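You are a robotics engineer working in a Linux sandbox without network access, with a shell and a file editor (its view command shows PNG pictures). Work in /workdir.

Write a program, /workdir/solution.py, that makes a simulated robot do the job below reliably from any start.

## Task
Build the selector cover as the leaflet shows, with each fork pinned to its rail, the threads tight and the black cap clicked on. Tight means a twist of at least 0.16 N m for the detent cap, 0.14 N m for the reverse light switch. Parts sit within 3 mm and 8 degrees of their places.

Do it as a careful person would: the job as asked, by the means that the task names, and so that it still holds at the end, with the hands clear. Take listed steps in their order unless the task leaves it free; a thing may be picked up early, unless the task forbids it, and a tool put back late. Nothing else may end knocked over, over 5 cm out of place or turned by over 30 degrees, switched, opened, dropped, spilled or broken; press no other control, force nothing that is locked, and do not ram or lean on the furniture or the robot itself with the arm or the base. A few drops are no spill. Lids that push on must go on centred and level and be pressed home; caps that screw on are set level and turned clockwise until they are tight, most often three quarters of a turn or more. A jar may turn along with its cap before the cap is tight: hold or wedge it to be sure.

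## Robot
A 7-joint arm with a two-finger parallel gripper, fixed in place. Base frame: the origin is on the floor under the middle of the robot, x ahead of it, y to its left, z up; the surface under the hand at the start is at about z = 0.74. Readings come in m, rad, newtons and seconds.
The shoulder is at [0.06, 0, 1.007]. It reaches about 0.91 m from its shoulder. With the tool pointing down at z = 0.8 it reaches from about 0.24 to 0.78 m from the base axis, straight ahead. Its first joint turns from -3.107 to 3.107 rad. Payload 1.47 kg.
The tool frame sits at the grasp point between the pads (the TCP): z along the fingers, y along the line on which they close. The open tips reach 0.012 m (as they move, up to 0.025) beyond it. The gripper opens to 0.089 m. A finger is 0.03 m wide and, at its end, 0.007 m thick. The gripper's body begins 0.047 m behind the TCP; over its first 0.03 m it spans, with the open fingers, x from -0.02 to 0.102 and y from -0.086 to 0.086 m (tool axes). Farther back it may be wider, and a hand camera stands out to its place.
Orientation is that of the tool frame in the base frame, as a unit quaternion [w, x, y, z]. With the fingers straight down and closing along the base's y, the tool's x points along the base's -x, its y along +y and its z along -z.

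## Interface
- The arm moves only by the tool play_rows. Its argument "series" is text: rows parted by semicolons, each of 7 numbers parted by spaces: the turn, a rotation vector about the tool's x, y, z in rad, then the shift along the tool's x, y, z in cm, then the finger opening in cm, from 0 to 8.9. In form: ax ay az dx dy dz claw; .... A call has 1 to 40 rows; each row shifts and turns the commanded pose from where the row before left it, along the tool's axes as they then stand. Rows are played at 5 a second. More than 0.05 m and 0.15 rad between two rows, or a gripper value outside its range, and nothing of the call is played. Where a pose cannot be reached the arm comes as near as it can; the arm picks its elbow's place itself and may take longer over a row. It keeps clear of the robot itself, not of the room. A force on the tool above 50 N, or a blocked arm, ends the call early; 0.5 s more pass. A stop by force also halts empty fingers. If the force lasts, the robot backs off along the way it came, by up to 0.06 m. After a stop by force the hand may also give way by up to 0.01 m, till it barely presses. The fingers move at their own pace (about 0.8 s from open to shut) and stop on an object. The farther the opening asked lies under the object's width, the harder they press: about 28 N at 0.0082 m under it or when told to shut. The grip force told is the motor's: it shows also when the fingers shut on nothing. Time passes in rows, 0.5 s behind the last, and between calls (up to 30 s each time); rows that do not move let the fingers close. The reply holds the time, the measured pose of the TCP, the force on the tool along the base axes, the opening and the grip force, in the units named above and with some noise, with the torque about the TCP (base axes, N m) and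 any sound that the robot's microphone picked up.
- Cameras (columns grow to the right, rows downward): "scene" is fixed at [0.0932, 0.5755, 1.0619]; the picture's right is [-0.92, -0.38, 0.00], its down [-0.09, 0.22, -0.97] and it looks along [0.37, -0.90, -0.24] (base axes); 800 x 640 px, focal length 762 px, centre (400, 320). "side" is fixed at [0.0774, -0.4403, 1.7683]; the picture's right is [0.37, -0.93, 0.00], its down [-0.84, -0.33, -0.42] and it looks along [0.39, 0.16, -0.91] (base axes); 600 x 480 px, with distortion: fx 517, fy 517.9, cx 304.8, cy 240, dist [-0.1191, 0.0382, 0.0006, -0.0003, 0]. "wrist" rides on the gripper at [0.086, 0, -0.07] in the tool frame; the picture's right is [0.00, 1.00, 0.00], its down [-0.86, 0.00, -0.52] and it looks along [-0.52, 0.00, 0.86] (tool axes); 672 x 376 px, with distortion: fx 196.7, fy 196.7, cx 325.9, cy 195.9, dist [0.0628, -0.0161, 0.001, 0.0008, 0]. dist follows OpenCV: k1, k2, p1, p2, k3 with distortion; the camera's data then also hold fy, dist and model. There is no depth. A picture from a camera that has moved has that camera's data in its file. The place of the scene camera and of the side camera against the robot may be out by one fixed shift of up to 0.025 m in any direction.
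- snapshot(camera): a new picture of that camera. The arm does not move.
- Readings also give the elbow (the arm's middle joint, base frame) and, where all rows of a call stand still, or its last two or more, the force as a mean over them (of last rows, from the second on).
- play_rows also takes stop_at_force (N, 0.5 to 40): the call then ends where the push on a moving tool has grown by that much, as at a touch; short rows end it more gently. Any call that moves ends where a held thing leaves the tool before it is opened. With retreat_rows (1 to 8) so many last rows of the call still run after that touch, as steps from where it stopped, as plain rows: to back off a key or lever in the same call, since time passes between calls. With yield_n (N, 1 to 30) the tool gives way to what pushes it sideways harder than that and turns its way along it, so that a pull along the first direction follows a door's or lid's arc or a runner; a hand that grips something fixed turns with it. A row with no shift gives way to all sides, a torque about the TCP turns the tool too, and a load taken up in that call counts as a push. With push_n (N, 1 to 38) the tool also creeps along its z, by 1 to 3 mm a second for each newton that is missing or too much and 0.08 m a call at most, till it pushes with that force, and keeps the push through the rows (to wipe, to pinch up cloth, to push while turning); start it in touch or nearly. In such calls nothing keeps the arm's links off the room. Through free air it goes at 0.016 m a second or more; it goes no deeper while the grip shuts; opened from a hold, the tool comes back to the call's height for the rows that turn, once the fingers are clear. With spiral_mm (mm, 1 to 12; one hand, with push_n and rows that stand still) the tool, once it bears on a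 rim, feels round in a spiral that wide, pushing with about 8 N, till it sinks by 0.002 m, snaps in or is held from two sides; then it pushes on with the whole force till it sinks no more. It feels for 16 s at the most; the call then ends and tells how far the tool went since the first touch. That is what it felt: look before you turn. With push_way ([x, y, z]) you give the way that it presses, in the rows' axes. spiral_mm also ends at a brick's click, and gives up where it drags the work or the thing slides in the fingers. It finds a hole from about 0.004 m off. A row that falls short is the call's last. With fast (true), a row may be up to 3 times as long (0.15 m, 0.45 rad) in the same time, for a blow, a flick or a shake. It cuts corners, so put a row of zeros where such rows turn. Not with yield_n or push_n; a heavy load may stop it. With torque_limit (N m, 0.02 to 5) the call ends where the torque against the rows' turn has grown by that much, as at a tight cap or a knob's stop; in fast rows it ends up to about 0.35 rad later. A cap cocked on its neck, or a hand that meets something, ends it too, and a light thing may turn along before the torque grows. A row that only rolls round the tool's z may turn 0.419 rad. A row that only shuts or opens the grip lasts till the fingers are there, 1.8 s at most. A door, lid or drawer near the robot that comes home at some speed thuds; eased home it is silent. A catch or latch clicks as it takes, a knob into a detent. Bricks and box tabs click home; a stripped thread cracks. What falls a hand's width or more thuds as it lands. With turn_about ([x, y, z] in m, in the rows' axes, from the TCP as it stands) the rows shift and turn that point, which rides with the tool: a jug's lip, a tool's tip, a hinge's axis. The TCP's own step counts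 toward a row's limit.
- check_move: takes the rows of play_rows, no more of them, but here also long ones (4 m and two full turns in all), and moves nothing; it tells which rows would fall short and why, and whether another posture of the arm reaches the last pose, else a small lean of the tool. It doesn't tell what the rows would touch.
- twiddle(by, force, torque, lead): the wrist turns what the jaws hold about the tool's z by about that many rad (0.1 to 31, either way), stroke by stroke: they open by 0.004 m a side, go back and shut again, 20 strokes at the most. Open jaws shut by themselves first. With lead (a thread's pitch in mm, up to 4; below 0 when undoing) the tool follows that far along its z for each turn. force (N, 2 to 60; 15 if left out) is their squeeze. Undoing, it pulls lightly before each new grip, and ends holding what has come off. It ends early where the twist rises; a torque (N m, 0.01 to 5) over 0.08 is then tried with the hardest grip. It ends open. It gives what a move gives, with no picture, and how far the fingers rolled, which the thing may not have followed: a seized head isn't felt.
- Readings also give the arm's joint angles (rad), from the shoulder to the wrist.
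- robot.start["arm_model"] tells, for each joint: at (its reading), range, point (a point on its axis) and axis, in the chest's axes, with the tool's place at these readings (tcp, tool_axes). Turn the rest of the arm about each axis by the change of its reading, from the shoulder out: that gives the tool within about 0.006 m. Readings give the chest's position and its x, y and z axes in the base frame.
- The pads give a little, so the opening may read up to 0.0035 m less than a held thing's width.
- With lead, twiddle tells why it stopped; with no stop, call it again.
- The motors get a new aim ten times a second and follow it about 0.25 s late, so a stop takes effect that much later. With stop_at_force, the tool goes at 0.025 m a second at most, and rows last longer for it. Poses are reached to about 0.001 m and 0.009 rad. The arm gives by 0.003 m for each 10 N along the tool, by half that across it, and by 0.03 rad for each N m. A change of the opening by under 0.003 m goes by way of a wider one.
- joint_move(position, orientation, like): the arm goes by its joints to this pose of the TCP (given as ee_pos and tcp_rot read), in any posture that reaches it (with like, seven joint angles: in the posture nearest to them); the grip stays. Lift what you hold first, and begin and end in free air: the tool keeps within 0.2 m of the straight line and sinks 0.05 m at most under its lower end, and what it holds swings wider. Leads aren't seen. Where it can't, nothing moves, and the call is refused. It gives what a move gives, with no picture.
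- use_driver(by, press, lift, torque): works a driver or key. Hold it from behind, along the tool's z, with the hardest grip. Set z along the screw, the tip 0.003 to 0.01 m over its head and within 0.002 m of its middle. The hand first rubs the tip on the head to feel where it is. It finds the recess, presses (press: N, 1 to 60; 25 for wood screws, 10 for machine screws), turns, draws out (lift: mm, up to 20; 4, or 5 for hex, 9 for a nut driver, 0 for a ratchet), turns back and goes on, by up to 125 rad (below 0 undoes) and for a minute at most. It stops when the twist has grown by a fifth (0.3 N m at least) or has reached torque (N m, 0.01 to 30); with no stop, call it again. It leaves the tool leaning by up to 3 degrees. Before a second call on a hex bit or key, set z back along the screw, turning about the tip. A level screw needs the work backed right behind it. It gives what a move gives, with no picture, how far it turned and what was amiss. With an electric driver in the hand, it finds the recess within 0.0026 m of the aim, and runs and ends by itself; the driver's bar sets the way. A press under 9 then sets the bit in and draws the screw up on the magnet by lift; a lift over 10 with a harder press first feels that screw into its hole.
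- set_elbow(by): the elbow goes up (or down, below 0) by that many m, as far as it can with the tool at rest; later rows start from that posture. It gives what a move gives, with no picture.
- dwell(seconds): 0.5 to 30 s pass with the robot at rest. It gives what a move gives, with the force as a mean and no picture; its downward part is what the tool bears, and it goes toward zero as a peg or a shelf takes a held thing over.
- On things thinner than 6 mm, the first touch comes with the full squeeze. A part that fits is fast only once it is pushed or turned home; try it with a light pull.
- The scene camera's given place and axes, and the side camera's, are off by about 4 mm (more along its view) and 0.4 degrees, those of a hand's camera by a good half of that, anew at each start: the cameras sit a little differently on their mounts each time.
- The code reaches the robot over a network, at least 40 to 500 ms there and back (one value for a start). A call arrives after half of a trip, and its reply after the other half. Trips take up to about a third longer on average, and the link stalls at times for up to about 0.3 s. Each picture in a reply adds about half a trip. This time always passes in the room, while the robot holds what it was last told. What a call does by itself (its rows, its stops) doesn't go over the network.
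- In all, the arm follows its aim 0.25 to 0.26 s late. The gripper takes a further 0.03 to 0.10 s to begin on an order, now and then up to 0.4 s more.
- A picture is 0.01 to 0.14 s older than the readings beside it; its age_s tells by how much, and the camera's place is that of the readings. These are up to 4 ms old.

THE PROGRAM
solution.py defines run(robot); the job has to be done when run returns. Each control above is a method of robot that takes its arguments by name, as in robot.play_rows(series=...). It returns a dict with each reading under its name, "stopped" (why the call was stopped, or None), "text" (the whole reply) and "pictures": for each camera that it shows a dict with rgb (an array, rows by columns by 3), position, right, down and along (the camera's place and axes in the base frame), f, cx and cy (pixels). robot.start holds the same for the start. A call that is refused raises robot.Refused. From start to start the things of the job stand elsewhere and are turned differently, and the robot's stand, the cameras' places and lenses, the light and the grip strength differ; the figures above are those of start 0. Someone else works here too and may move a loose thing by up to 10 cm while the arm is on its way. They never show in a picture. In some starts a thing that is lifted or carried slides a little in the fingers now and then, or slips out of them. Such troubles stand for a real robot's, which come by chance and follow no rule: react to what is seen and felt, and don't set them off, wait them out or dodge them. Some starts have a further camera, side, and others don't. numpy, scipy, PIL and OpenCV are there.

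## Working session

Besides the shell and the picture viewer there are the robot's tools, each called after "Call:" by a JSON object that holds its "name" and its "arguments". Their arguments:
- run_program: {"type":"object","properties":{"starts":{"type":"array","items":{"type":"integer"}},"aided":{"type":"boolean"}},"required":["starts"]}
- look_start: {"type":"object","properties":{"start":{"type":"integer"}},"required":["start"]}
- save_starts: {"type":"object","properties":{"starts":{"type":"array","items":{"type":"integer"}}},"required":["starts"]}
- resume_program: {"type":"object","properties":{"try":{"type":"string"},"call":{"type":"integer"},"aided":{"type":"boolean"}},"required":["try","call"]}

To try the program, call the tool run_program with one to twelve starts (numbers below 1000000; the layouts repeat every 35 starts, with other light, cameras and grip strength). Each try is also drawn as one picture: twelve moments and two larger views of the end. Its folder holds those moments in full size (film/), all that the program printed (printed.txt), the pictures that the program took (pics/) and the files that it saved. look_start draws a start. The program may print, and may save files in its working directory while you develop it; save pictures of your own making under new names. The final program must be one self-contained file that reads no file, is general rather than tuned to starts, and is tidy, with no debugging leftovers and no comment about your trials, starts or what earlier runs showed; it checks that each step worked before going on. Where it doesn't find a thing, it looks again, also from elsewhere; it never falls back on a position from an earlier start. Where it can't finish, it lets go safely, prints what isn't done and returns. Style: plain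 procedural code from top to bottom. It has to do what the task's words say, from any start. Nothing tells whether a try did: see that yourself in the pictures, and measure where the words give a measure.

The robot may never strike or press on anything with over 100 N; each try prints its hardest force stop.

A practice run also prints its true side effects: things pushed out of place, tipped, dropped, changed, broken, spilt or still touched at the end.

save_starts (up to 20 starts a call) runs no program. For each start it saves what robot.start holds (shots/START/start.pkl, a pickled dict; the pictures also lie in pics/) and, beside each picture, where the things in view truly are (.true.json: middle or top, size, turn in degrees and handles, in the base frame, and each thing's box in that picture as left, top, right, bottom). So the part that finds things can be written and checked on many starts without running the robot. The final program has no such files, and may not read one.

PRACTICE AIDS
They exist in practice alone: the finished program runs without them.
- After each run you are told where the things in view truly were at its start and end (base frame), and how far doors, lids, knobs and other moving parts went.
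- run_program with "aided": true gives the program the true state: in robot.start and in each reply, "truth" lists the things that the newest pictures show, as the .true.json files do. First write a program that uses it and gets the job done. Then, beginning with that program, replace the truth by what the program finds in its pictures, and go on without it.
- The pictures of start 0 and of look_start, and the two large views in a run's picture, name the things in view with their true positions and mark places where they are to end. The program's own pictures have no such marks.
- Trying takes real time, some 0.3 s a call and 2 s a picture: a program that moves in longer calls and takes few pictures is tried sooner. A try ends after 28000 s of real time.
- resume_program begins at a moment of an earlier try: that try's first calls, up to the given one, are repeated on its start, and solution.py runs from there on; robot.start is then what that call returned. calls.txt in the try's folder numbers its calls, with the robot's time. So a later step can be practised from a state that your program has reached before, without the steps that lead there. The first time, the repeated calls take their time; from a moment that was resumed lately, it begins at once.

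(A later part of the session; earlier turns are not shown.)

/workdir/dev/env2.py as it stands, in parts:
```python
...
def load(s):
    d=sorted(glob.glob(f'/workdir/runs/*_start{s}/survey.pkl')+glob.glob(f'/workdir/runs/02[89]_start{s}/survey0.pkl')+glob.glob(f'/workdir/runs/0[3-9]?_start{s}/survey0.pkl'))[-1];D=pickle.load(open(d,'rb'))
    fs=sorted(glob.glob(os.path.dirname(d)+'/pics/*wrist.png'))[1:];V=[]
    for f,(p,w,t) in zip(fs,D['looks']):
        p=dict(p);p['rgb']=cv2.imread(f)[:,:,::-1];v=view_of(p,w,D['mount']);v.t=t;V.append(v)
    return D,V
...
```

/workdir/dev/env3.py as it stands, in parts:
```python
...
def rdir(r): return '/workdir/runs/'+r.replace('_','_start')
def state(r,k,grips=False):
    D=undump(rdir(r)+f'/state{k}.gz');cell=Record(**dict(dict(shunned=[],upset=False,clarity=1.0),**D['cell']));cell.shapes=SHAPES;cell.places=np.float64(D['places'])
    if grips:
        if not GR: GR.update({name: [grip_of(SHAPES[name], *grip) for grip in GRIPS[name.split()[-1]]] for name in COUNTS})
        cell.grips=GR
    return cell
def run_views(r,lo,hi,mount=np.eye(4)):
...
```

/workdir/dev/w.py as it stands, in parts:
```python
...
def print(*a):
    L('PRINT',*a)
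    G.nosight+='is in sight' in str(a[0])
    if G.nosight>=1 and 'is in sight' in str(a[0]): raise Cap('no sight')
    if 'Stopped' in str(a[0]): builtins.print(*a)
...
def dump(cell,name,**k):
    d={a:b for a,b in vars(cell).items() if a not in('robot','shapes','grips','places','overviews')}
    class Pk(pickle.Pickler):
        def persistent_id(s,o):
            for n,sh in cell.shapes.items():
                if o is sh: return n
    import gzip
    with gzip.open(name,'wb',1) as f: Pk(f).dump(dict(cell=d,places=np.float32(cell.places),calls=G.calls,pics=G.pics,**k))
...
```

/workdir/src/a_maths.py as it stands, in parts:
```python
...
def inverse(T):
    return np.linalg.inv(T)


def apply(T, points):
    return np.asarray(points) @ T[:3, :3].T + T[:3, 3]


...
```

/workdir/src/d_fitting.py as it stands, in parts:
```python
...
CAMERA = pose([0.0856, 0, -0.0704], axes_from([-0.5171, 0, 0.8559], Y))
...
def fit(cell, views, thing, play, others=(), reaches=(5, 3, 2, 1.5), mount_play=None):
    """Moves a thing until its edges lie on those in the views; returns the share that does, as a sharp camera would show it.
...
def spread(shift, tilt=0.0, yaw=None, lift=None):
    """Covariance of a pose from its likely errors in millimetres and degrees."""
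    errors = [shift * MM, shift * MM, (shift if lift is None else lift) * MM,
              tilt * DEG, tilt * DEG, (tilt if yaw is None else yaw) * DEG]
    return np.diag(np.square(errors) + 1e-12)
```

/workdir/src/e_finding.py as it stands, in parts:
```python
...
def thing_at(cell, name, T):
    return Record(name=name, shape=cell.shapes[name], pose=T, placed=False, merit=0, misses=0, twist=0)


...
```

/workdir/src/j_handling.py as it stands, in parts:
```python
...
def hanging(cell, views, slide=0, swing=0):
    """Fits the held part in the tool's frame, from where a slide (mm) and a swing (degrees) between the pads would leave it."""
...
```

```bash
cd /workdir && cat dev/sim.py dev/env4.py dev/env3.py dev/ed.py
```

```text
# sim.py [-s SEED] [-p SLIP] [-v] layouts... : kinematic dry run with perfect perception
exec(open('/workdir/dev/env4.py').read())
import argparse,traceback,builtins
from scipy.spatial import ConvexHull
np.set_printoptions(precision=2,suppress=True,linewidth=200)
ap=argparse.ArgumentParser();ap.add_argument('-s',type=int,default=0);ap.add_argument('-p',type=float,default=0);ap.add_argument('-m',type=int,default=0);ap.add_argument('-v',action='store_true');ap.add_argument('L',type=int,nargs='*');A=ap.parse_args()
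S=Record()
def say(*a):
    S.log.append(' '.join(map(str,a)))
    if A.v: builtins.print(S.calls,*a,flush=True)
print=say
def rest_pose(shape,rng):
    hull=ConvexHull(shape.corners);com=shape.skin[:,0].mean(0);E=hull.equations;d=unit(rng.normal(size=3))
    for _ in range(50):
        k=np.argmin(np.where(E[:,:3]@d>1e-6,-(E[:,:3]@com+E[:,3])/np.maximum(E[:,:3]@d,1e-6),np.inf));n=E[k,:3]
        if n@d>1-1e-7: break
        d=n
    return turn(rng.uniform(0,7)*Z)@Rotation.align_vectors([-Z],[n])[0].as_matrix()
def scatter(cell,part,near,R,reach):
    chart=chart_of(cell,[p for p in cell.parts+S.lost if p is not part])
    for k in range(2000):
        xy=near+min(0.2,reach+k*0.0002)*np.sqrt(S.rng.uniform())*heading(S.rng.uniform(0,7))
        for level in (TABLE,TABLE+0.01):
            T=pose((xy-R@part.shape.middle)*[1,1,0]+(level-(part.shape.corners@R[2]).min())*Z,R)
            along,depth,_=apply(inverse(cell.bench),xy)
            if rise(chart.fine,T[None],part.shape.skin[:,0])[0]<0.0005 and abs(height_at(chart.fine,xy[None])[0]-level)<MM and 0.02<depth<0.48 and abs(along)<0.55 and np.linalg.norm((xy-SHOULDER)[:2])<0.84: return T
    raise Exception('no spot')
class Mock:
    class Refused(Exception): pass
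    def __init__(s,model):
        s.model=model;s.T=pose_at([S.rng.uniform(-.5,.5),0.4,1.05,0,0,S.rng.uniform(2.6,3.7)]);s.w=WIDE;s.j=postures(model,s.T[None])[0][0];s.j[6]=np.clip(s.j[6],-3.05,3.05);s.turns=0
        s.start=s.reply()|{'arm_model':model}
    def reply(s,stopped=None,text=''):
        S.calls+=1
        return {'t':0,'ee_pos':s.T[:3,3].tolist(),'tcp_rot':np.roll(Rotation.from_matrix(s.T[:3,:3]).as_quat(),1).tolist(),'joint angles':s.j.tolist(),'grip_width':s.w,'gripper_force':20,'force':[0,0,0],'wrist_torque':[0,0,0.25*S.shut],'stopped':stopped,'text':text}
    def dwell(s,seconds): return s.reply()
    def joint_move(s,position,orientation,like): s.j=np.array(like);s.j[6]=np.clip(s.j[6],-3.05,3.05);return s.reply()
    def play_rows(s,series,**o):
        rows=np.array([r.split() for r in series.split(';')],float);T=s.T;P=[]
        for r in rows:
            lim=3 if o.get('fast') else 1
            assert np.linalg.norm(r[3:6])<=5*lim and np.linalg.norm(r[:3])<=0.15*lim+1e-9,r
            T=T@pose(r[3:6]/100,turn(r[:3]));P.append(T)
        cell=S.cell;claw=rows[-1,6]/100
        S.shut=claw<s.w-0.004 or (S.shut and claw<s.w);s.w=claw+0.0085*(S.shut and claw>0)
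        J,_,room=postures(s.model,np.array(P));J[:,6]=np.unwrap(np.append(s.j[6],J[:,6]))[1:]
        low,high=np.array(s.model['range']).T
        bad=(room[:,0]==-1)|(abs(J[:,6])>3.3)|((J<low-0.1)|(J>high+0.1))[:,:6].any(1)
        n=np.argmax(bad) if bad.any() else len(P);stop=None;text='out of reach' if bad.any() else ''
        if bad.any(): say('OOR',stance_of(P[n]),J[n],[f.name for f in traceback.extract_stack()][-6:-3])
        if 'torque_limit' in o:
            s.turns+=len(P)*0.14
            if s.turns>18: n=int(S.rng.integers(1,n+1)) if n else 0;stop='torque'
        if cell and cell.held and n>3 and not o and S.rng.uniform()<A.p*n/40:
            n=int(S.rng.integers(1,n));part=cell.held;part.pose=scatter(cell,part,P[n][:3,3],rest_pose(part.shape,S.rng),0.04);S.lost.append(part);S.gone=part
            stop=text='the held thing left the tool';say('SLIP',desc(part))
        if cell and cell.held and n and not stop:
            pts=np.concatenate([apply(T@cell.held.in_hand,cell.held.shape.edges[::7,0]) for T in P[:n:2]+[P[n-1]]])
            if (height_at(S.fixed,pts)>np.maximum(pts[:,2],TABLE+0.001)).any(): say('HIT',cell.held.name,[f.name for f in traceback.extract_stack()][-7:-3])
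        if n: s.T=P[n-1];s.j=J[n-1]
        return s.reply(stop,text)
def look(cell): return None
def fit(cell,views,thing,*a,**k): return 0.7
def holds(cell,width): return not(cell.held and cell.held is S.gone)
def track_cover(cell,views): pass
def refind_cover(cell): say("COVER",cell.cover.pose[:3,3]*1000)
def measure_held(cell):
    move(cell,line(cell.aim,aloft(cell,chart_of(cell,cell.parts),cell.aim@pose(np.array([12,12,0])*MM))));cell.held.pose=cell.tool@cell.held.in_hand;return []
def refresh(cell,views,point,radius):
    for p in [p for p in S.lost if np.linalg.norm((middle_of(p)-point)[:2])<radius+0.02]:
        S.lost=[q for q in S.lost if q is not p];cell.parts.append(thing_at(cell,p.name,p.pose));cell.parts[-1].merit=0.6
def find_loose(cell,views,places,fits=()): refresh(cell,views,SHOULDER,2)
def get_bearings(cell):
    straighten(cell);ring_views(cell,[0.3]);close_views(cell,apply(cell.cover.pose,0.04*Z),5,spun=True)
_survey=globals()['survey']
exec(''.join(__import__('re').findall(r'\ndef survey.*?\n\n\n',open('/workdir/src/h_looking.py').read(),16)).replace('def survey','def real_survey'))
def survey(cell,phase=0.0):
    S.count["survey"]=-S.calls
    S.lost+=[p for p in cell.parts if not p.placed];real_survey(cell,phase);S.count["survey"]+=S.calls
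def inspect(cell,step,part):
    close_views(cell,part.pose[:3,3] if step.name=='rail' else middle_of(part),2);seat=cell.cover.pose@step.seat
    n=S.seen[id(step)]=S.seen.get(id(step),0)+1
    if step.name=='rail':
        off=inverse(seat)@part.pose;part.pose=seat@pose(off[1,3]*Y,turn(roll_of(part,seat)*Y))
    else:
        high=(step.thread or 0.003*bool(step.press))*(n==1);part.pose=pose(seat[:3,3]+high*Z,turn(S.rng.uniform(0,7)*Z) if step.thread else seat[:3,:3]);cell.clicks=n>1
        if n==1: S.robot.turns=0
    return seat
_feel=feel
def feel(cell,by,force,step=0.0012): return _feel(cell,by*(0.66 if force==2.5 else 1),force,step)
_sd=set_down
def set_down(cell,plan):
    part=cell.held;_sd(cell,plan);part.pose=plan.goal
    if not plan.end and part.name!='rail': part.pose=scatter(cell,part,middle_of(part),rest_pose(part.shape,S.rng),0.01)
def presumed_in(cell,step,spot): return None
_route=route
def route(cell,chart,goal):
    try: return _route(cell,chart,goal)
    except Setback: say('NOROUTE',stance_of(cell.aim),stance_of(goal),[f.name for f in traceback.extract_stack()][-4:-2]);raise
_connect=connect
def connect(robot):
    globals()['all_shapes']=lambda:SHAPES
    cell=_connect(robot);d=S.d;F={n:thing_at(cell,n,T) for n,T in d['fix'].items()}
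    cell.cover=F['cover'];cell.large=[F['cover'],F['leaflet']];cell.boards=[F['left board'],F['right board']];cell.bench=d['bench'];cell.clutter=d['clutter'];cell.cover.lost=False
    pl=grid(3).reshape(-1,3);along,depth,_=apply(inverse(cell.bench),pl).T;cell.places=pl[(abs(along)<0.57)&(depth>-0.012)&(depth<0.52)]
    S.fixed=np.maximum(cell.clutter,heights_of([F['leaflet']]))
    S.lost=[thing_at(cell,n,T) for n,T in d['parts']]
    for n in COUNTS:
        for _ in range(COUNTS[n]-sum(p.name==n for p in S.lost)):
            p=thing_at(cell,n,np.eye(4));p.pose=scatter(cell,p,cell.boards[1].pose[:3,3],np.eye(3),0.1);S.lost.append(p)
    for k in S.rng.permutation(len(S.lost))[:A.m]:
        p=S.lost[k];R=turn(S.rng.uniform(-1,1)*Z)@p.pose[:3,:3]
        if p.name not in('pin','plunger') or S.rng.uniform()<.5: p.pose=scatter(cell,p,middle_of(p),R if S.rng.uniform()<.6 else rest_pose(p.shape,S.rng),0.1)
    S.cell=cell;return cell
def spy(name,show=lambda r,*a:''):
    f=globals()[name]
    def g(*a,**k):
        S.count[name]=S.count.get(name,0)+1
        if A.v: builtins.print(S.calls,' ',name,show(*a))
        return f(*a,**k)
    globals()[name]=g
spy('pick_up',lambda c,p,plan:desc(p)+' c%.1f'%plan.cost);spy('dislodge',lambda c,p:desc(p));spy('carry_out',lambda c,s:s.name);spy('shove_of',lambda c,p:desc(p));spy('poke',lambda c,p,*a:desc(p))
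class Stuck(Exception): pass
_so=shove_of
def shove_of(cell,part):
    S.shoves=getattr(S,'shoves',0)+1
    def save():
        pickle.dump(dict(layout=S.layout,cover=cell.cover.pose,parts=[(p.name,p.pose,p.placed) for p in cell.parts+S.lost],k=[p is part for p in cell.parts].index(True),aim=cell.aim),open('/workdir/tmp/stuck/%d_%d.pkl'%(S.layout,A.s),'wb'))
    if S.shoves==1 or S.shoves>5: 
        if S.shoves>5: say('Stopped STUCK',desc(part));raise Stuck
        save()
    return _so(cell,part)
for s in A.L:
    S.layout,S.shoves=s,0
    S.__dict__.update(log=[],calls=0,rng=np.random.default_rng(A.s*100+s),d=pickle.load(gzip.open(f'/workdir/tmp/init/{s}.gz')),cell=None,shut=False,seen={},gone=None,count={});t=time.time()
    S.robot=Mock(S.d['model'])
    try: run(S.robot)
    except Stuck: pass
    except Exception: say('CRASH',traceback.format_exc()[-700:])
    keys={}
    for l in S.log: keys.setdefault(l[:7] if l[:3] in('OOR','NOR') else l,[]).append(l)
    builtins.print(s,'FAIL' if any('Stopped' in l or 'CRASH' in l for l in S.log) else 'ok','calls',S.calls,'t %.0f'%(time.time()-t),{k:v for k,v in S.count.items() if k in("survey","pick_up",'dislodge','shove_of')},*['\n     %s x%d'%(v[0][:(900 if 'CRASH' in k else 150)],len(v)) for k,v in keys.items()],flush=True)
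exec(open('/workdir/dev/env3.py').read())
def plan_cell(s):
    d=pickle.load(gzip.open(f'/workdir/tmp/cells/{s}.gz'))
    cell=Record(clarity=1,shunned=[],model=d['model'],claw=WIDE,mount=d['mount'],shapes=SHAPES,held=None,parts=[],bench=d['bench'],leads=[],clutter=d['clutter'])
    F={n:thing_at(cell,n,T) for n,T in d['fix'].items()}
    cell.cover=F['cover'];cell.large=[F['cover'],F['leaflet']];cell.boards=[F['left board'],F['right board']]
    for n,T,m in pickle.load(open(f'/workdir/tmp/found/{s}.pkl','rb')):
        cell.parts.append(thing_at(cell,n,T));cell.parts[-1].merit=m
    if not GR: GR.update({name: [grip_of(SHAPES[name], *grip) for grip in GRIPS[name.split()[-1]]] for name in COUNTS})
    cell.grips=GR
    return cell
def tiltof(T): return np.arccos(np.clip(T[2,2],-1,1))/DEG
def rad(p): return np.linalg.norm((middle_of(p)-SHOULDER)[:2])
def desc(p): return '%s(t%.0f r%.2f)'%(p.name,tiltof(p.pose),rad(p))
def init_cell(s):
    d=pickle.load(gzip.open(f'/workdir/tmp/init/{s}.gz'))
    cell=Record(clarity=1,shunned=[],model=d['model'],claw=WIDE,shapes=SHAPES,held=None,bench=d['bench'],leads=[],clutter=d['clutter'])
    F={n:thing_at(cell,n,T) for n,T in d['fix'].items()}
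    cell.cover=F['cover'];cell.large=[F['cover'],F['leaflet']];cell.boards=[F['left board'],F['right board']];cell.parts=[thing_at(cell,n,T) for n,T in d['parts']]
    if not GR: GR.update({name: [grip_of(SHAPES[name], *grip) for grip in GRIPS[name.split()[-1]]] for name in COUNTS})
    cell.grips=GR
    return cell
def mapview(cell,part,half=70,scale=4):
    H=np.maximum(cell.clutter,heights_of(cell.boards+cell.large+[p for p in cell.parts if p is not part]));img=cv2.cvtColor(np.uint8(np.clip(H*6.,0,255)),cv2.COLOR_GRAY2BGR)
    img[heights_of([part])>0]=(0,0,255);c=((middle_of(part)-CORNER)[:2]/MM).astype(int)
    return cv2.resize(img[c[1]-half:c[1]+half,c[0]-half:c[0]+half][::-1],None,fx=scale,fy=scale,interpolation=cv2.INTER_NEAREST)
exec(open('/workdir/dev/env2.py').read())
import gzip
GR={}
def undump(name,shapes=SHAPES):
    class Un(pickle.Unpickler):
        def persistent_load(s,n): return shapes[n]
    return Un(gzip.open(name)).load()
def rdir(r): return '/workdir/runs/'+r.replace('_','_start')
def state(r,k,grips=False):
    D=undump(rdir(r)+f'/state{k}.gz');cell=Record(**dict(dict(shunned=[],upset=False,clarity=1.0),**D['cell']));cell.shapes=SHAPES;cell.places=np.float64(D['places'])
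    if grips:
        if not GR: GR.update({name: [grip_of(SHAPES[name], *grip) for grip in GRIPS[name.split()[-1]]] for name in COUNTS})
        cell.grips=GR
    return cell
def run_views(r,lo,hi,mount=np.eye(4)):
    run=rdir(r);L=pickle.load(open(run+'/looks.pkl','rb'))
    snaps=[int(l.split()[0]) for l in open(run+'/calls.txt') if 'snapshot' in l]
    fs=sorted(glob.glob(run+'/pics/*wrist.png'),key=lambda f:int(f.split('/')[-1].split('_')[0]))[-len(snaps):]
    V=[]
    for c,f,(p,w,t) in zip(snaps,fs,L):
        if lo<=c<=hi:
            p=dict(p);p['rgb']=cv2.imread(f)[:,:,::-1];v=view_of(p,w,mount);v.call=c;V.append(v)
    return V
import glob,re
def sub(a,b,n=1):
    hits=[f for f in sorted(glob.glob('/workdir/src/*.py'))+['/workdir/dev/w.py'] if a in open(f).read()]
    assert len(hits)==1,(a[:60],hits); s=open(hits[0]).read(); assert s.count(a)==n,(a[:60],s.count(a)); open(hits[0],'w').write(s.replace(a,b))
def put(code,after=None):
    """replace the function(s) of the same name, or insert after the named function"""
    for fn in re.split(r'\n\n\n(?=def |@)',code.strip('\n')):
        name=re.search(r'def (\w+)',fn).group(1)
        for key in (name,after):
            pat=re.compile(r'^(@cache\n)?def %s\(.*?(?=\n\n\n|\n?\Z)'%key,re.S|re.M)
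            hits=[f for f in sorted(glob.glob('/workdir/src/*.py')) if pat.search(open(f).read())]
            if hits:
                s=open(hits[0]).read();m=pat.search(s)
                s=s[:m.start()]+fn+s[m.end():] if key==name else s[:m.end()]+'\n\n\n'+fn+s[m.end():]
                open(hits[0],'w').write(s);break
        else: raise Exception('no place for '+name)
        after=name
def drop(name):
    pat=re.compile(r'\n\n\n(@cache\n)?def %s\(.*?(?=\n\n\n|\n?\Z)'%name,re.S)
    f=[f for f in sorted(glob.glob('/workdir/src/*.py')) if pat.search(open(f).read())][0]
    s=open(f).read();open(f,'w').write(pat.sub('',s,1))
```

```bash
cd /workdir && cat dev/w.py dev/hv.py dev/b.sh dev/lg.sh dev/sum.sh dev/sims.sh; cat dev/held_ds.py | head -30; ls runs | tail -30 | tr '\n' ' '; df -h /workdir | tail -1
```

```text
# ---- dev wrapper (logging, state saving, resume)
import pickle,time,resource,traceback,os,warnings,builtins
np.set_printoptions(precision=2,suppress=True,linewidth=200)
G=Record(tmax=2700,calls=0,pics=0,cell=None,depth=0,truth=None,looks=[])
def L(*a):
    t=G.cell.reply['t'] if G.cell else 0
    with open('log.txt','a') as f: builtins.print('%d %.0f %.0f'%(G.calls,t,time.process_time()),' '*G.depth,*a,file=f)
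warnings.showwarning=lambda m,*a,**k:L('WARN',m,''.join(traceback.format_stack()[-6:-2]))
class Cap(BaseException): pass
G.nosight=0
def print(*a):
    L('PRINT',*a)
    G.nosight+='is in sight' in str(a[0])
    if G.nosight>=1 and 'is in sight' in str(a[0]): raise Cap('no sight')
    if 'Stopped' in str(a[0]): builtins.print(*a)
class Spy:
    def __init__(s,r): s.r=r;s.start=r.start;s.Refused=r.Refused
    def __getattr__(s,n):
        f=getattr(s.r,n)
        def g(**k):
            G.calls+=1
            if G.cell and G.cell.reply['t']>G.tmax: raise Cap('time')
            try: r=f(**k)
            except s.Refused as e: L('REFUSED',n,str(e)[:200]);raise
            if n=='snapshot':
                G.pics+=1;p=r['pictures']['wrist'];G.looks.append(({k:v for k,v in p.items() if k!='rgb'},G.cell.reply['grip_width'],G.cell.reply['t']))
                if 'truth' in r: G.truth=r['truth']
            h=[l for l in r['text'].splitlines() if 'heard' in l or 'left the' in l]
            if h: L('HEARD',h)
            return r
        return g
def P(T): return '%s r%s'%(T[:3,3]*1000,turn_of(T[:3,:3])/DEG)
def PW(T): return '%s tilt %.0f'%((T[:3,3]*1000).round(0),np.arccos(np.clip(T[2,2],-1,1))/DEG)
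def show(v):
    if isinstance(v,Record):
        if hasattr(v,'seat'): return 'step:'+v.name
        if hasattr(v,'shape'): return '<%s %s m%.2f>'%(v.name,PW(v.pose),v.merit)
        if hasattr(v,'hold'): return '<plan c%.1f lift %.1f hold %s>'%(v.cost,v.lift*1000,P(inverse(v.hold)))
        return ''
    if isinstance(v,np.ndarray): return PW(v) if v.shape==(4,4) else str(v*1000) if v.shape==(3,) else ''
    if isinstance(v,float): return '%.4f'%v
    if isinstance(v,tuple): return '('+', '.join(map(show,v))+')'
    return str(v) if isinstance(v,(str,int,bool,np.bool_)) else ''
def spy(name,post=None,quiet=False):
    f=globals()[name]
    def g(*a,**k):
        if not quiet: L(name,*[s for s in map(show,a[1:]) if s])
        G.depth+=1
        try: r=f(*a,**k)
        finally: G.depth-=1
        m=post(r,*a) if post else show(r)
        if m: L(name,'->',m)
        return r
    globals()[name]=g
def offs(cell,step,part): return P(inverse(cell.cover.pose@step.seat)@part.pose)
for n in 'make_room locate dislodge pick_up set_down put_aside lower_in slide_in poke recover clear_corridor home_rail screw_down press_home refind_cover'.split(): spy(n)
spy('next_move',quiet=True);spy('stroke_of',lambda r,*a:'w%.0f %s %.0f deg'%(r[0].width*1000,P(inverse(r[1])),r[2]/DEG),True)
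spy('twist',lambda r,c,*a:'%.2f %s tq %s F %s z %.1f w %.1f gf %.0f'%(r[0],(r[1] or '')[:30],c.reply['wrist_torque'][2],c.reply['force'],c.tool[2,3]*1000,c.reply['grip_width']*1000,c.reply['gripper_force']) if a[1]>0 else '',True)
TQ=[];_tq=torque_about
def torque_about(c,a): TQ.append(_tq(c,a));return TQ[-1]
def _t(r,*a): m='%.3f %s'%(r,[int(100*t) for t in TQ]);TQ.clear();return m
spy('tighten',_t,True)
spy('survey',lambda r,c,*a:'missing %s leads %d mem %d'%(missing(c),len(c.leads),resource.getrusage(0).ru_maxrss/1e3))
spy('find_fixtures',lambda r,c,*a:'mount %s cover %s clarity %.2f'%(c.mount[:3,3]*1000,P(c.cover.pose),c.clarity))
spy('inspect',lambda r,c,s,p:offs(c,s,p),True)
spy('shut_on',lambda r,c,p,*a:'w %.1f f %.0f F %s'%(c.reply['grip_width']*1000,c.reply['gripper_force'],c.reply['force']) if G.depth<1 or not hasattr(p,'placed') or not p.placed else '',True)
spy('feel',lambda r,c,*a:'%s tool %s F %s'%(r,apply(inverse(c.cover.pose),c.tool[:3,3])*1000,np.array(c.reply['force'])@c.cover.pose[:3,:3]),True)
_mh=measure_held;_hg=hanging;G.hyp=[];G.held=[]
TN={'big fork':'big shift fork','small fork':'small shift fork','rail':'selector rail','pin':'fork pin','plunger':'detent plunger','spring':'detent spring','interlock':'interlock plunger','cap':'detent cap','switch':'reverse light switch','breather':'breather cap'}
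def hanging(c,v,*a):
    g=_hg(c,v,*a);G.hyp.append((g.evidence,a));return g
def true_of(p,T):
    m=apply(T,p.shape.middle);ts=[t for t in (G.truth or []) if t['name']==TN[p.name] and 'centre' in t]
    return min(ts,key=lambda t:np.linalg.norm(t['centre']-m)) if ts else None
def measure_held(cell):
    p=cell.held;a=p.in_hand;G.hyp=[]
    try: return _mh(cell)
    finally:
        b=p.in_hand;m=p.shape.middle;t=true_of(p,cell.tool@b)
        if G.hyp:
            e,h=max(G.hyp[1:]);G.held.append(dict(call=G.calls,pics=G.pics,name=p.name,before=a,after=b,width=p.width,tool=cell.tool,truth=t,hyp=G.hyp))
            L('held d',((apply(b,m)-apply(a,m))*1000).round(1),'sw %.1f'%(turn_of(b[:3,:3]@a[:3,:3].T)[1]/DEG),'ev %.0f alt %+.0f'%(G.hyp[0][0],e-G.hyp[0][0]),h,
              *(['TRUE',((apply(inverse(cell.tool),np.array(t['centre']))-apply(b,m))*1000).round(1),'tilt',t.get('tilt'),'vs %.0f'%(np.arccos(np.clip((cell.tool@b)[2,2],-1,1))/DEG)] if t else []))
G.wig=[];WIG=1
def _w(r,c,*a):
    m='%s n%d %s'%(r,len(G.wig),np.array(G.wig[-WIG:]).round(1).tolist());G.wig=[];return m
spy('wiggle',_w,True)
_mc=move_cover
def move_cover(cell,T):
    d,a=gap_between(T,cell.cover.pose)
    if d>0.0005 or a>0.4*DEG: L('cover moved',P(inverse(cell.cover.pose)@T))
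    _mc(cell,T)
_play=play
def play(cell,poses,**o):
    s=_play(cell,poses,**o)
    if 'push_n' in o and 'spiral_mm' not in o: G.wig.append([*apply(inverse(cell.cover.pose),cell.tool[:3,3])*1000,*np.array(cell.reply['force'])@cell.cover.pose[:3,:3]])
    if 'spiral_mm' in o: L('F',cell.reply['force'])
    if 'spiral_mm' in o: L('SPIRAL',apply(inverse(cell.cover.pose),cell.tool[:3,3])*1000,[l for l in cell.reply['text'].splitlines() if 'spiral' in l or 'touch' in l],s)
    elif s and not('torque_limit' in o): L('STOP',s[:60],'F',cell.reply['force'],'left %.1f'%(gap_between(cell.tool,poses[-1])[0]*1000))
    return s
_route=route
def route(cell,chart,goal):
    try: return _route(cell,chart,goal)
    except Setback: L('NOROUTE',stance_of(cell.aim),stance_of(goal));raise
def dump(cell,name,**k):
    d={a:b for a,b in vars(cell).items() if a not in('robot','shapes','grips','places','overviews')}
    class Pk(pickle.Pickler):
        def persistent_id(s,o):
            for n,sh in cell.shapes.items():
                if o is sh: return n
    import gzip
    with gzip.open(name,'wb',1) as f: Pk(f).dump(dict(cell=d,places=np.float32(cell.places),calls=G.calls,pics=G.pics,**k))
def undump(cell,name):
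    import gzip
    class Un(pickle.Unpickler):
        def persistent_load(s,n): return cell.shapes[n]
    D=Un(gzip.open(name)).load();vars(cell).update(D['cell']);cell.overviews=[];cell.places=np.float64(D['places']);return D
_connect=connect
def connect(robot):
    G.cell=cell=_connect(Spy(robot))
    if RESUME:
        D=undump(cell,RESUME);[vars(p).update(vars(thing_at(cell,p.name,p.pose))|vars(p)) for p in cell.parts];G.calls,G.pics=D['calls'],D['pics']
        globals()['leaflet_steps']=lambda f=leaflet_steps:f()[D['done']:]
        G.done=D['done'];globals()['find_fixtures']=lambda *c:None;sv=survey
        def once(c,*a): globals()['survey']=sv
        globals()['survey']=once
    return cell
G.done=0
_gb=get_bearings
def get_bearings(c): _gb(c);G.nfix=len(G.looks)
_co=carry_out
def carry_out(cell,step):
    if G.done==0 and not RESUME: pickle.dump(dict(looks=G.looks,n=G.nfix,clarity=cell.clarity,mount=cell.mount,fix={t.name:t.pose for t in cell.large+cell.boards},bench=cell.bench),open('survey0.pkl','wb'))
    dump(cell,'state%d.gz'%G.done,done=G.done);L('=== STEP',G.done,step.name)
    if G.done>=STOP_AT: raise Setback('dev stop')
    _co(cell,step);G.done+=1
_run=run
def run(robot):
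    try: _run(robot)
    except Cap as e: L('PRINT CAP',e);builtins.print('CAP',e)
    except Exception: L(traceback.format_exc());builtins.print('CRASH')
    pickle.dump(G.held,open('held.pkl','wb'));pickle.dump(G.looks,open('looks.pkl','wb'));L('END mem',resource.getrusage(0).ru_maxrss/1e3)
exec(open('/workdir/dev/env4.py').read())
ims=[];lab=[]
for a in sys.argv[1:]:
    r,call=a.split(':');cell=state(r,0)
    for h in [h for h in pickle.load(open(rdir(r)+'/held.pkl','rb')) if h['call']==int(call)]:
        V=run_views(r,h['call']-3,h['call'],cell.mount)
        for v in V[-2:]:
            v=Record(**vars(v)|{'stated':CAMERA})
            for k in ('before','after'):
                t=thing_at(cell,h['name'],h[k]);px=pixels_of(cell,v,middle_of(t));w=60 if h['name'] not in('rail','big fork','small fork') else 90;x,y=np.clip(px-w,0,[672-2*w,376-2*w]).astype(int)
                ims.append(overlay(cell,v,[t],180//w,box_=(x,y,x+2*w,y+2*w)));lab.append(a+k)
montage(ims,4,'/workdir/tmp/a.png',labels=lab)
#!/bin/bash
# usage: b.sh [STOP_AT] [RUN_DIR_PREFIX STEP]  -> solution.py with the dev wrapper; prints the call to resume from
cd /workdir; R=None
if [ -n "$2" ]; then d=$(ls -d runs/$2* | tail -1); R="'/workdir/$d/state$3.gz'"; echo $d; grep "=== STEP $3 " $d/log.txt; fi
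echo "STOP_AT=${1:-99};RESUME=$R" > tmp/cfg.py
bash dev/build.sh tmp/cfg.py dev/w.py
#!/bin/bash
# usage: lg.sh RUNDIRPREFIX [from-step] [maxlines] : compact log
d=$(ls -d /workdir/runs/$1 | tail -1)
sed -n "/=== STEP ${2:-0} /,\$p" $d/log.txt | grep -v -E "held d|press_home -> |home_rail step|press_home step|screw_down step|-> False$|locate [a-z ]*$|lower_in|slide_in" | sed -E 's/stopped in row [0-9]*: the force on the tool changed by as m[a-z ]*/force /; s/ +/ /g; s/\[ /[/g; s/pick_up <.*/pick_up/; s/\. / /g' | cut -c1-140 | head -${3:-80}
#!/bin/bash
# usage: sum.sh RUNNUMBER : setbacks and ends of all starts of a run
for d in $(ls -d /workdir/runs/$1_start* | sort -V); do echo "## ${d##*/} $(grep -c '=== STEP' $d/log.txt) steps, $(tail -1 $d/log.txt | cut -c1-60) tw $(grep -o 'tighten -> [0-9.-]*' $d/log.txt | cut -c12-15 | tr '\n' ' ')"
grep -E "PRINT|Error|left the|thud|crack|REFUSED|WARN" $d/log.txt | grep -v Stopped | sed -E 's/ +/ /g; s/^([0-9]+) [0-9]+ [0-9]+ /\1 /; s/PRINT //' | awk '{k=$0; sub(/^[0-9]+ /,"",k); if(!(k in n)){o[++c]=k; f[k]=$1}; n[k]++} END{for(i=1;i<=c;i++) print "   " f[o[i]], substr(o[i],1,110), (n[o[i]]>1?"x" n[o[i]]:"")}'; done
#!/bin/bash
# sims.sh "options" layouts... : two processes
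o=$1;shift;cd /workdir;a=();b=();i=0
for s in "$@"; do if ((i++%2)); then a+=($s); else b+=($s); fi; done
OMP_NUM_THREADS=1 python dev/sim.py $o ${a[@]} > tmp/o1 2>&1 & OMP_NUM_THREADS=1 python dev/sim.py $o ${b[@]} > tmp/o2 2>&1; wait; cat tmp/o2 tmp/o1
exec(open('/workdir/dev/env.py').read())
import re
def nums(s): return np.array([float(x) for x in re.findall(r'-?\d+\.?\d*',s)])
def snaps_of(run):
    snaps=[int(l.split()[0]) for l in open(run+'/calls.txt') if 'snapshot' in l]
    fs=sorted(glob.glob(run+'/pics/*wrist.png'),key=lambda f:int(f.split('/')[-1].split('_')[0]))[-len(snaps):]
    return dict(zip(snaps,fs))
out=[]
for run in sorted(glob.glob('/workdir/runs/025_start*')):
    S=snaps_of(run);looks=dict(zip(S,pickle.load(open(run+'/looks.pkl','rb'))));mount=pickle.load(open(run+'/survey0.pkl','rb'))['mount']
    for l in open(run+'/log.txt'):
        m=re.search(r'pick_up <([a-z ]+) \[.*hold \[(.*?)\] r\[(.*?)\]',l)
        if m: name=m.group(1);H=pose(nums(m.group(2))*MM,turn(nums(m.group(3))*DEG));k=0
        if 'held d' in l:
            c=int(l.split()[0]);p,w,t=looks[c]
            out.append(dict(run=run.split('start')[1],call=c,name=name,H=H,k=k,p=p,w=w,file=S[c],mount=mount,d=nums(l.split('held d')[1])));k+=1
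pickle.dump(out,open('/workdir/tmp/held.pkl','wb'));print(len(out))
031_start69 031_start94 031_start95 033_start68 034_start68 035_start68 036_start102 036_start103 036_start104 036_start130 036_start35 036_start36 036_start40 036_start42 036_start43 036_start44 036_start80 036_start99 037_start115 037_start134 037_start137 037_start138 037_start139 037_start165 037_start70 037_start71 037_start75 037_start77 037_start78 037_start79 /dev/vda        252G  7.3G   74G   9% /
```

```bash
cd /workdir && cp -r src tmp/src_bak7 && cat > dev/h4.py <<'EOF'
exec(open('/workdir/dev/env4.py').read())
np.set_printoptions(precision=1,suppress=True,linewidth=200)
out=[]
for r in sys.argv[1:]:
    cell=state(r,0);H=pickle.load(open(rdir(r)+'/held.pkl','rb'));allv=run_views(r,0,9999,cell.mount)
    for h in H:
        V=[v for v in allv if h['call']-3<=v.call<=h['call']][-2:]
        p=thing_at(cell,h['name'],np.eye(4));p.width=h['width'];cell.held=p;cell.tool=h['tool'];p.in_hand=h['before']
        row=[]
        for vs in (V[:1],V[1:]):
            st=hanging(cell,vs).evidence
            gs=[(hanging(cell,vs,s).evidence,(s,0)) for s in (2.5,5,8,-4,-8)]+[(hanging(cell,vs,1,sd*sw).evidence,(1,sd*sw)) for sw in (7,15,25,37,50,70) for sd in (-1,1)]
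            row.append((st,max(gs)))
        p.in_hand=h['after'];fin=[]
        for v in V:
            g=thing_at(cell,p.name,p.in_hand);fin.append(fit(cell,[Record(**vars(v)|{'stated':CAMERA})],g,spread(0.1,0.1),reaches=(1.5,)))
        t=h['truth'];err=np.linalg.norm(apply(inverse(h['tool']),np.array(t['centre']))-apply(h['after'],p.shape.middle))*1000 if t else -1
        out.append((r,h['call'],h['name'],row,fin,err,h['hyp'][0][0],max(h['hyp'][1:])[0]))
pickle.dump(out,open('/workdir/tmp/h4_%s.pkl'%sys.argv[1],'wb'))
EOF
(OMP_NUM_THREADS=1 python dev/h4.py 037_138 037_70 037_71 037_75 037_77 037_78 & OMP_NUM_THREADS=1 python dev/h4.py 037_115 037_134 037_137 037_139 037_165 037_79; wait)
python - <<'EOF'
import pickle,numpy as np
R=pickle.load(open('/workdir/tmp/h4_037_138.pkl','rb'))+pickle.load(open('/workdir/tmp/h4_037_115.pkl','rb'))
print(len(R))
for r,c,n,row,fin,err,st,alt in R:
    if err>3.5 or min(fin)<0.42 or row[1][1][0]-row[1][0]>30 or alt-st>30:
        print(r,c,n,'fin %.2f %.2f'%tuple(fin),'err %.1f'%err,'both %.0f %+.0f'%(st,alt-st),*['| %.0f %+.0f %s'%(a,b[0]-a,b[1]) for a,b in row])
for n in sorted({x[2] for x in R}):
    f=np.array([x[4] for x in R if x[2]==n]);e=np.array([x[5] for x in R if x[2]==n]);print(n,len(f),np.percentile(f.min(1),[0,10,50]).round(2),np.median(e).round(1))
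EOF
```

```text
204
037_138 163 small fork fin 0.74 0.74 err 0.8 both 54 +42 | 29 +66 (2.5, 0) | 27 +69 (2.5, 0)
037_138 202 rail fin 0.68 0.69 err 0.9 both 62 +49 | 91 -8 (2.5, 0) | 33 +85 (2.5, 0)
037_138 405 pin fin 0.57 0.36 err 8.1 both 2 +2 | 15 +2 (1, 7) | -10 +25 (-8, 0)
037_70 335 rail fin 0.78 0.79 err 0.8 both 67 +88 | 65 +86 (2.5, 0) | 72 +81 (2.5, 0)
037_70 598 spring fin 0.35 0.34 err 1.0 both -5 +21 | -5 +25 (1, -70) | -5 +23 (1, -70)
037_71 463 spring fin 0.38 0.38 err 0.3 both -4 +25 | -8 +28 (1, -25) | -6 +26 (1, -25)
037_71 495 spring fin 0.36 0.38 err 0.4 both -4 +28 | -7 +29 (1, -25) | -5 +30 (1, -25)
037_75 405 pin fin 0.58 0.58 err 6.3 both 15 +1 | 15 +3 (-4, 0) | 15 +8 (-4, 0)
037_75 579 spring fin 0.39 0.46 err 1.0 both -1 +20 | -5 +23 (1, -7) | -1 +17 (1, -7)
037_75 640 cap fin 0.70 0.73 err 2.6 both 37 +35 | 33 +29 (2.5, 0) | 38 +34 (2.5, 0)
037_77 491 spring fin 0.39 0.42 err 0.6 both -2 +22 | -2 +23 (1, -25) | -1 +20 (1, -25)
037_77 1066 breather fin 0.22 0.21 err 10.0 both -37 +35 | -36 +34 (1, -70) | -38 +37 (1, -70)
037_77 1075 breather fin 0.30 0.30 err 9.2 both -24 +17 | -23 +11 (1, 15) | -25 +14 (1, 15)
037_78 169 small fork fin 0.67 0.65 err 1.1 both 109 +24 | 82 +50 (2.5, 0) | 71 +56 (2.5, 0)
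037_115 984 pin fin 0.49 0.46 err 0.8 both 4 +24 | -8 +35 (1, -7) | -13 +36 (1, -7)
037_137 333 pin fin 0.29 0.29 err 1.3 both -6 +8 | -7 +9 (-4, 0) | -7 +9 (-4, 0)
037_139 497 spring fin 0.38 0.37 err 0.9 both -4 +25 | -3 +25 (1, -25) | -6 +28 (1, -37)
037_139 562 spring fin 0.19 0.18 err 0.8 both -11 +21 | -14 +21 (8, 0) | -10 +18 (8, 0)
037_165 774 cap fin 0.65 0.48 err 5.8 both 31 +32 | 46 +50 (2.5, 0) | -24 +115 (8, 0)
037_165 809 cap fin 0.68 0.71 err 1.2 both -53 +128 | -57 +92 (-8, 0) | -47 +117 (8, 0)
037_79 140 small fork fin 0.80 0.84 err 2.1 both -18 +168 | -22 +153 (8, 0) | -20 +163 (8, 0)
037_79 519 spring fin 0.31 0.32 err 1.1 both -6 +31 | -8 +32 (1, -15) | -9 +30 (1, -15)
037_79 551 spring fin 0.39 0.38 err 1.8 both -3 +24 | -3 +25 (1, -25) | -4 +25 (1, -25)
037_79 579 cap fin 0.77 0.82 err 2.4 both 45 +53 | 37 +56 (1, -7) | 43 +61 (1, -7)
big fork 13 [0.66 0.68 0.75] 0.7
breather 11 [0.21 0.3  0.61] 0.8
cap 21 [0.48 0.6  0.69] 0.7
interlock 10 [0.57 0.62 0.66] 0.7
pin 59 [0.29 0.5  0.61] 1.1
plunger 24 [0.42 0.46 0.59] 0.7
rail 25 [0.55 0.62 0.67] 0.7
small fork 13 [0.65 0.66 0.74] 0.6
spring 19 [0.18 0.34 0.42] 0.9
switch 9 [0.45 0.45 0.56] 0.6
```

```bash
cd /workdir && sed -n '398,412p' runs/037_start138/calls.txt | cut -c1-260; bash dev/lg.sh 037_start138 4 24; ls runs/037_start138 | head -30 | tr '\n' ' '
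```

```text
398 608.5 s play_rows
399 610.1 s play_rows
400 610.9 s play_rows
401 611.8 s joint_move
402 617.1 s play_rows
403 617.2 s snapshot
404 619.8 s play_rows
405 619.9 s snapshot
406 620.8 s play_rows
407 621.8 s play_rows
408 622.5 s play_rows
409 623.3 s play_rows
410 624.0 s play_rows
411 628.6 s play_rows
412 629.7 s play_rows
320 489 65 === STEP 4 pin
328 500 65 locate -> <pin [561 7 755.] tilt 87 m0.61>
328 500 69 next_move -> <plan c6.5 lift 1.2 hold [11.72 -0 42.31] r[-106.73 -96.17 44.21]>
328 500 69 pick_up
335 513 69 shut_on -> w 12.9 f 17 F [0.5, 0.0, 0.2]
336 514 69 set_down <plan c6.5 lift 1.2 hold [11.72 -0 42.31] r[-106.73 -96.17 44.21]>
346 529 69 STOP force F [0.9, -0.4, 0.3] left 15.1
346 529 69 feel -> True tool [170.05 154.7 63 ] F [-0.81 -0.56 0.3 ]
349 533 69 wiggle -> True n3 [[170.3, 154.5, 58.1, -2.4, 0.3, 0.4]]
350 536 69 feel -> False tool [170.96 154.85 48.7 ] F [0.55 0.13 -1.8 ]
361 548 69 locate -> <pin [291 378 749.] tilt 4 m0.60>
361 548 70 next_move -> <plan c0.2 lift 0.0 hold [0 0 49.39] r[94.22 153.37 0 ]>
361 548 70 pick_up
368 560 70 shut_on -> w 12.6 f 17 F [-0.1, 0.4, -0.3]
378 580 71 feel -> False tool [-33.89 -21 77.6 ] F [-1.15 0.81 2.5 ]
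386 588 71 inspect -> [-0.53 0.1 0.63] r[1.05 0.68 143.52]
386 588 71 === STEP 5 pin
392 595 72 locate -> <pin [294 501 753.] tilt 85 m0.64>
392 595 75 next_move -> <plan c5.0 lift 7.8 hold [5.65 -0 46.96] r[-101.04 -117.56 27.07]>
392 595 75 pick_up
397 607 75 STOP force F [-0.5, -0.5, -0.2] left 1.3
398 608 75 shut_on -> w 12.5 f 19 F [1.1, -0.3, 0.2]
405 620 75 cover moved [-0.59 -0.34 -0 ] r[0 -0 -0.02]
411 629 75 feel -> False tool [33.39 -41.2 80.8 ] F [-0.3 -0.87 2.2 ]
calls.txt film film.png held.pkl log.txt looks.pkl pics printed.txt solution.py state0.gz state1.gz state2.gz state3.gz state4.gz state5.gz survey0.pkl 
```

```bash
cd /workdir && python dev/hv.py 037_138:405 037_75:405 037_77:1066
```

```text
(no output)
```

View /workdir/tmp/a.png

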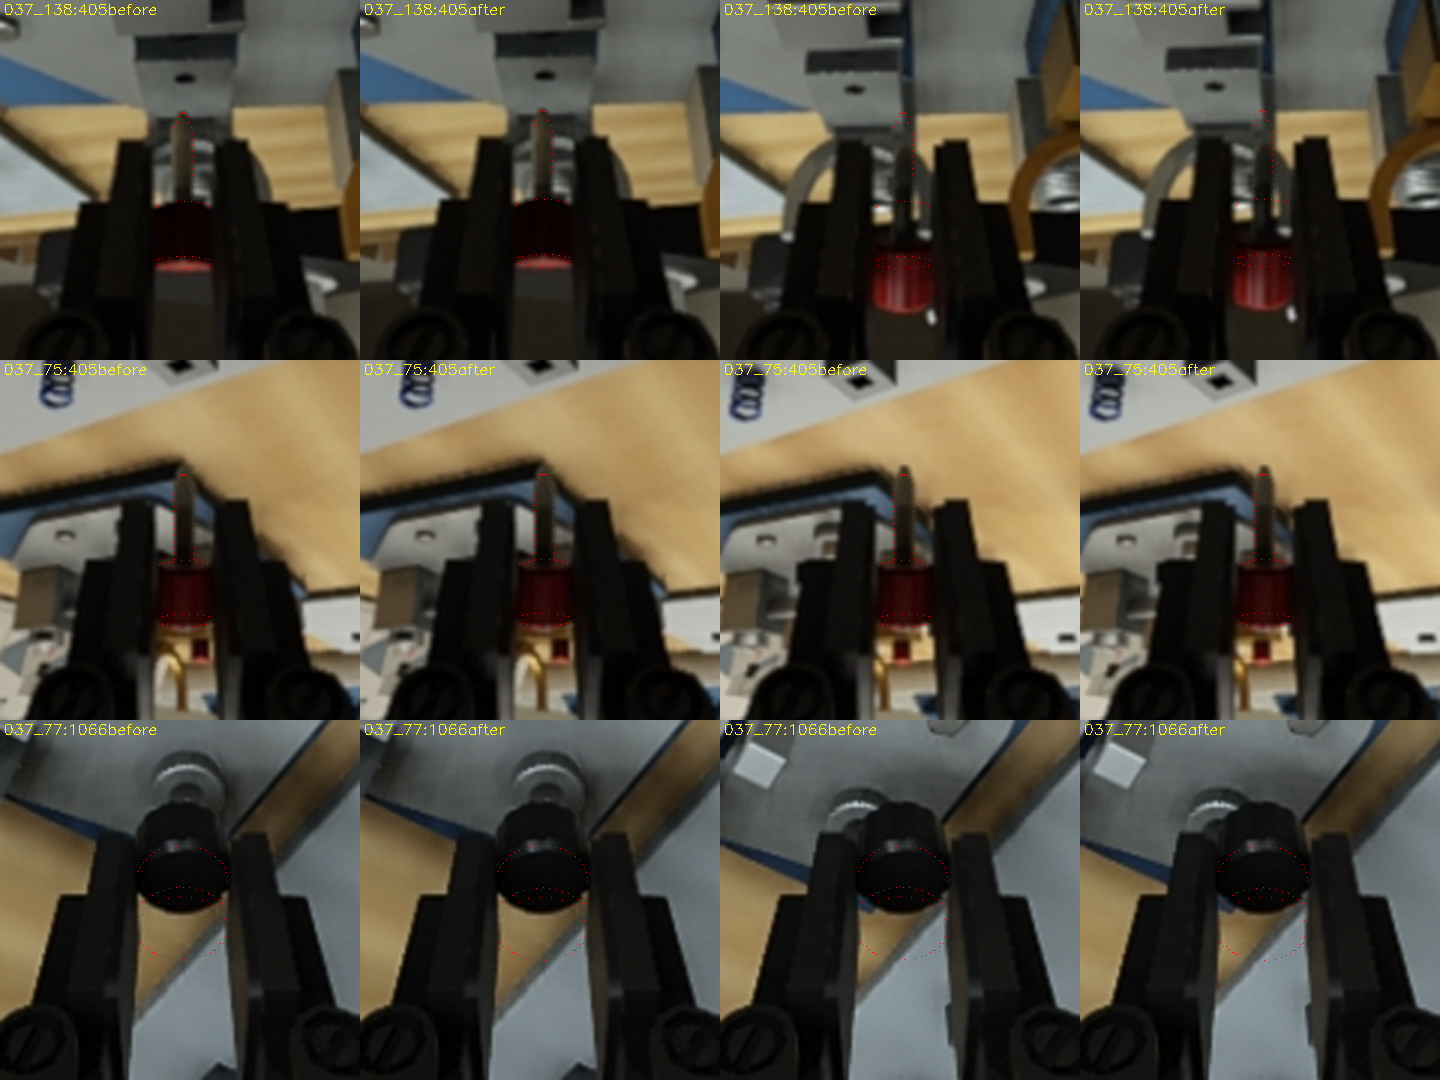

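```bash
cd /workdir && for f in runs/0{27,28,29,30,31,37}_start*/log.txt; do grep -n -E "PRINT.*(not in line|does not lie|swung)" $f | awk -v f=${f#runs/} '{k=$0; sub(/^[0-9]+:[0-9]+ [0-9]+ [0-9]+ +PRINT /,"",k); split($0,a,/[: ]/); if(!(k in n)){o[++c]=k;s[k]=a[2]}; n[k]++} END{for(i=1;i<=c;i++) print substr(f,1,length(f)-8), s[o[i]], o[i], n[o[i]]}'; done; ls -d runs/0{27,28,29,30,31,37}_start* | wc -l
```

```text
027_start13 797 spring: the spring has swung between the fingers 1
027_start14 670 plunger: the plunger has swung between the fingers 1
027_start14 806 spring: the spring has swung between the fingers 1
027_start15 417 pin: the pin has swung between the fingers 1
027_start16 385 pin: the pin has swung between the fingers 2
027_start16 695 spring: the spring has swung between the fingers 1
027_start4 503 spring: the spring has swung between the fingers 1
030_start61 1004 breather: the breather has swung between the fingers 3
031_start68 655 rail: the rail has swung between the fingers 1
037_start115 1183 pin: the pin is not in line with its seat 1
037_start138 429 pin: the pin is not in line with its seat 1
56
```

```bash
cd /workdir && for f in runs/0{27,30,31,37}_start*/log.txt; do grep -E "PRINT" $f | grep -v Stopped | sed -E 's/^[0-9]+ [0-9]+ [0-9]+ +PRINT //; s/^[a-z ]+: //; s/row [0-9]+/row/' | cut -c1-70 | sort -u | sed "s|\$|@${f:5:3}_$(echo $f | sed -E 's/.*start([0-9]+).*/\1/')|"; done | awk -F@ '{a[$1]=a[$1]" "$2; n[$1]++} END{for(k in a) print n[k], k, ":", a[k]}' | sort -rn | cut -c1-170; ls -d runs/0{27,30,31,37}_start* | wc -l
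```

```text
7 there is no clear way for the arm :  027_16 031_63 031_64 031_66 031_69 031_94 037_115
5 the rail slipped out of the fingers :  027_9 031_45 031_68 037_134 037_138
5 CAP no sight :  030_59 031_67 031_69 037_115 037_138
4 the spring has swung between the fingers :  027_13 027_14 027_16 027_4
4 the rail does not go through its fork :  027_16 031_45 031_68 037_70
3 the plunger slipped out of the fingers :  027_14 031_67 037_165
3 the hand met something on its way down :  031_45 031_68 037_77
3 the cover is not where it was :  027_11 027_16 027_4
3 no pin is in sight :  027_15 037_115 037_138
2 there is no way to grip the rail :  030_60 037_134
2 there is no room to turn the rail :  031_95 037_115
2 the pin is not in line with its seat :  037_115 037_138
2 the pin has swung between the fingers :  027_15 027_16
2 the pin does not go into its seat :  037_115 037_75
2 the fingers did not close on the rail :  027_9 031_63
2 the cap slipped out of the fingers :  030_53 031_67
2 the big fork slipped out of the fingers :  027_8 031_68
2 the big fork does not go into its seat :  027_13 027_8
2 no spring is in sight :  027_10 027_14
1 there is no way to grip the switch :  027_13
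1 there is no way to grip the spring :  031_45
1 there is no way to grip the plunger :  027_14
1 there is no way to grip the pin :  031_67
1 there is no way to grip the interlock :  027_4
1 there is no way to grip the breather :  027_12
1 there is no way to grip the big fork :  027_8
1 there is no room to push the rail :  031_68
1 the small fork slipped out of the fingers :  027_15
1 the rail is no longer where it was :  027_9
1 the rail has swung between the fingers :  031_68
1 the plunger has swung between the fingers :  027_14
1 the plunger does not go into its socket :  027_10
1 the pin slipped out of the fingers :  037_115
1 the interlock is no longer where it was :  037_78
1 the interlock does not go into its seat :  030_62
1 the fingers did not close on the spring :  031_45
1 the breather has swung between the fingers :  030_61
1 no plunger is in sight :  030_59
1 no cap is in sight :  031_67
1 no big fork is in sight :  031_69
42
```

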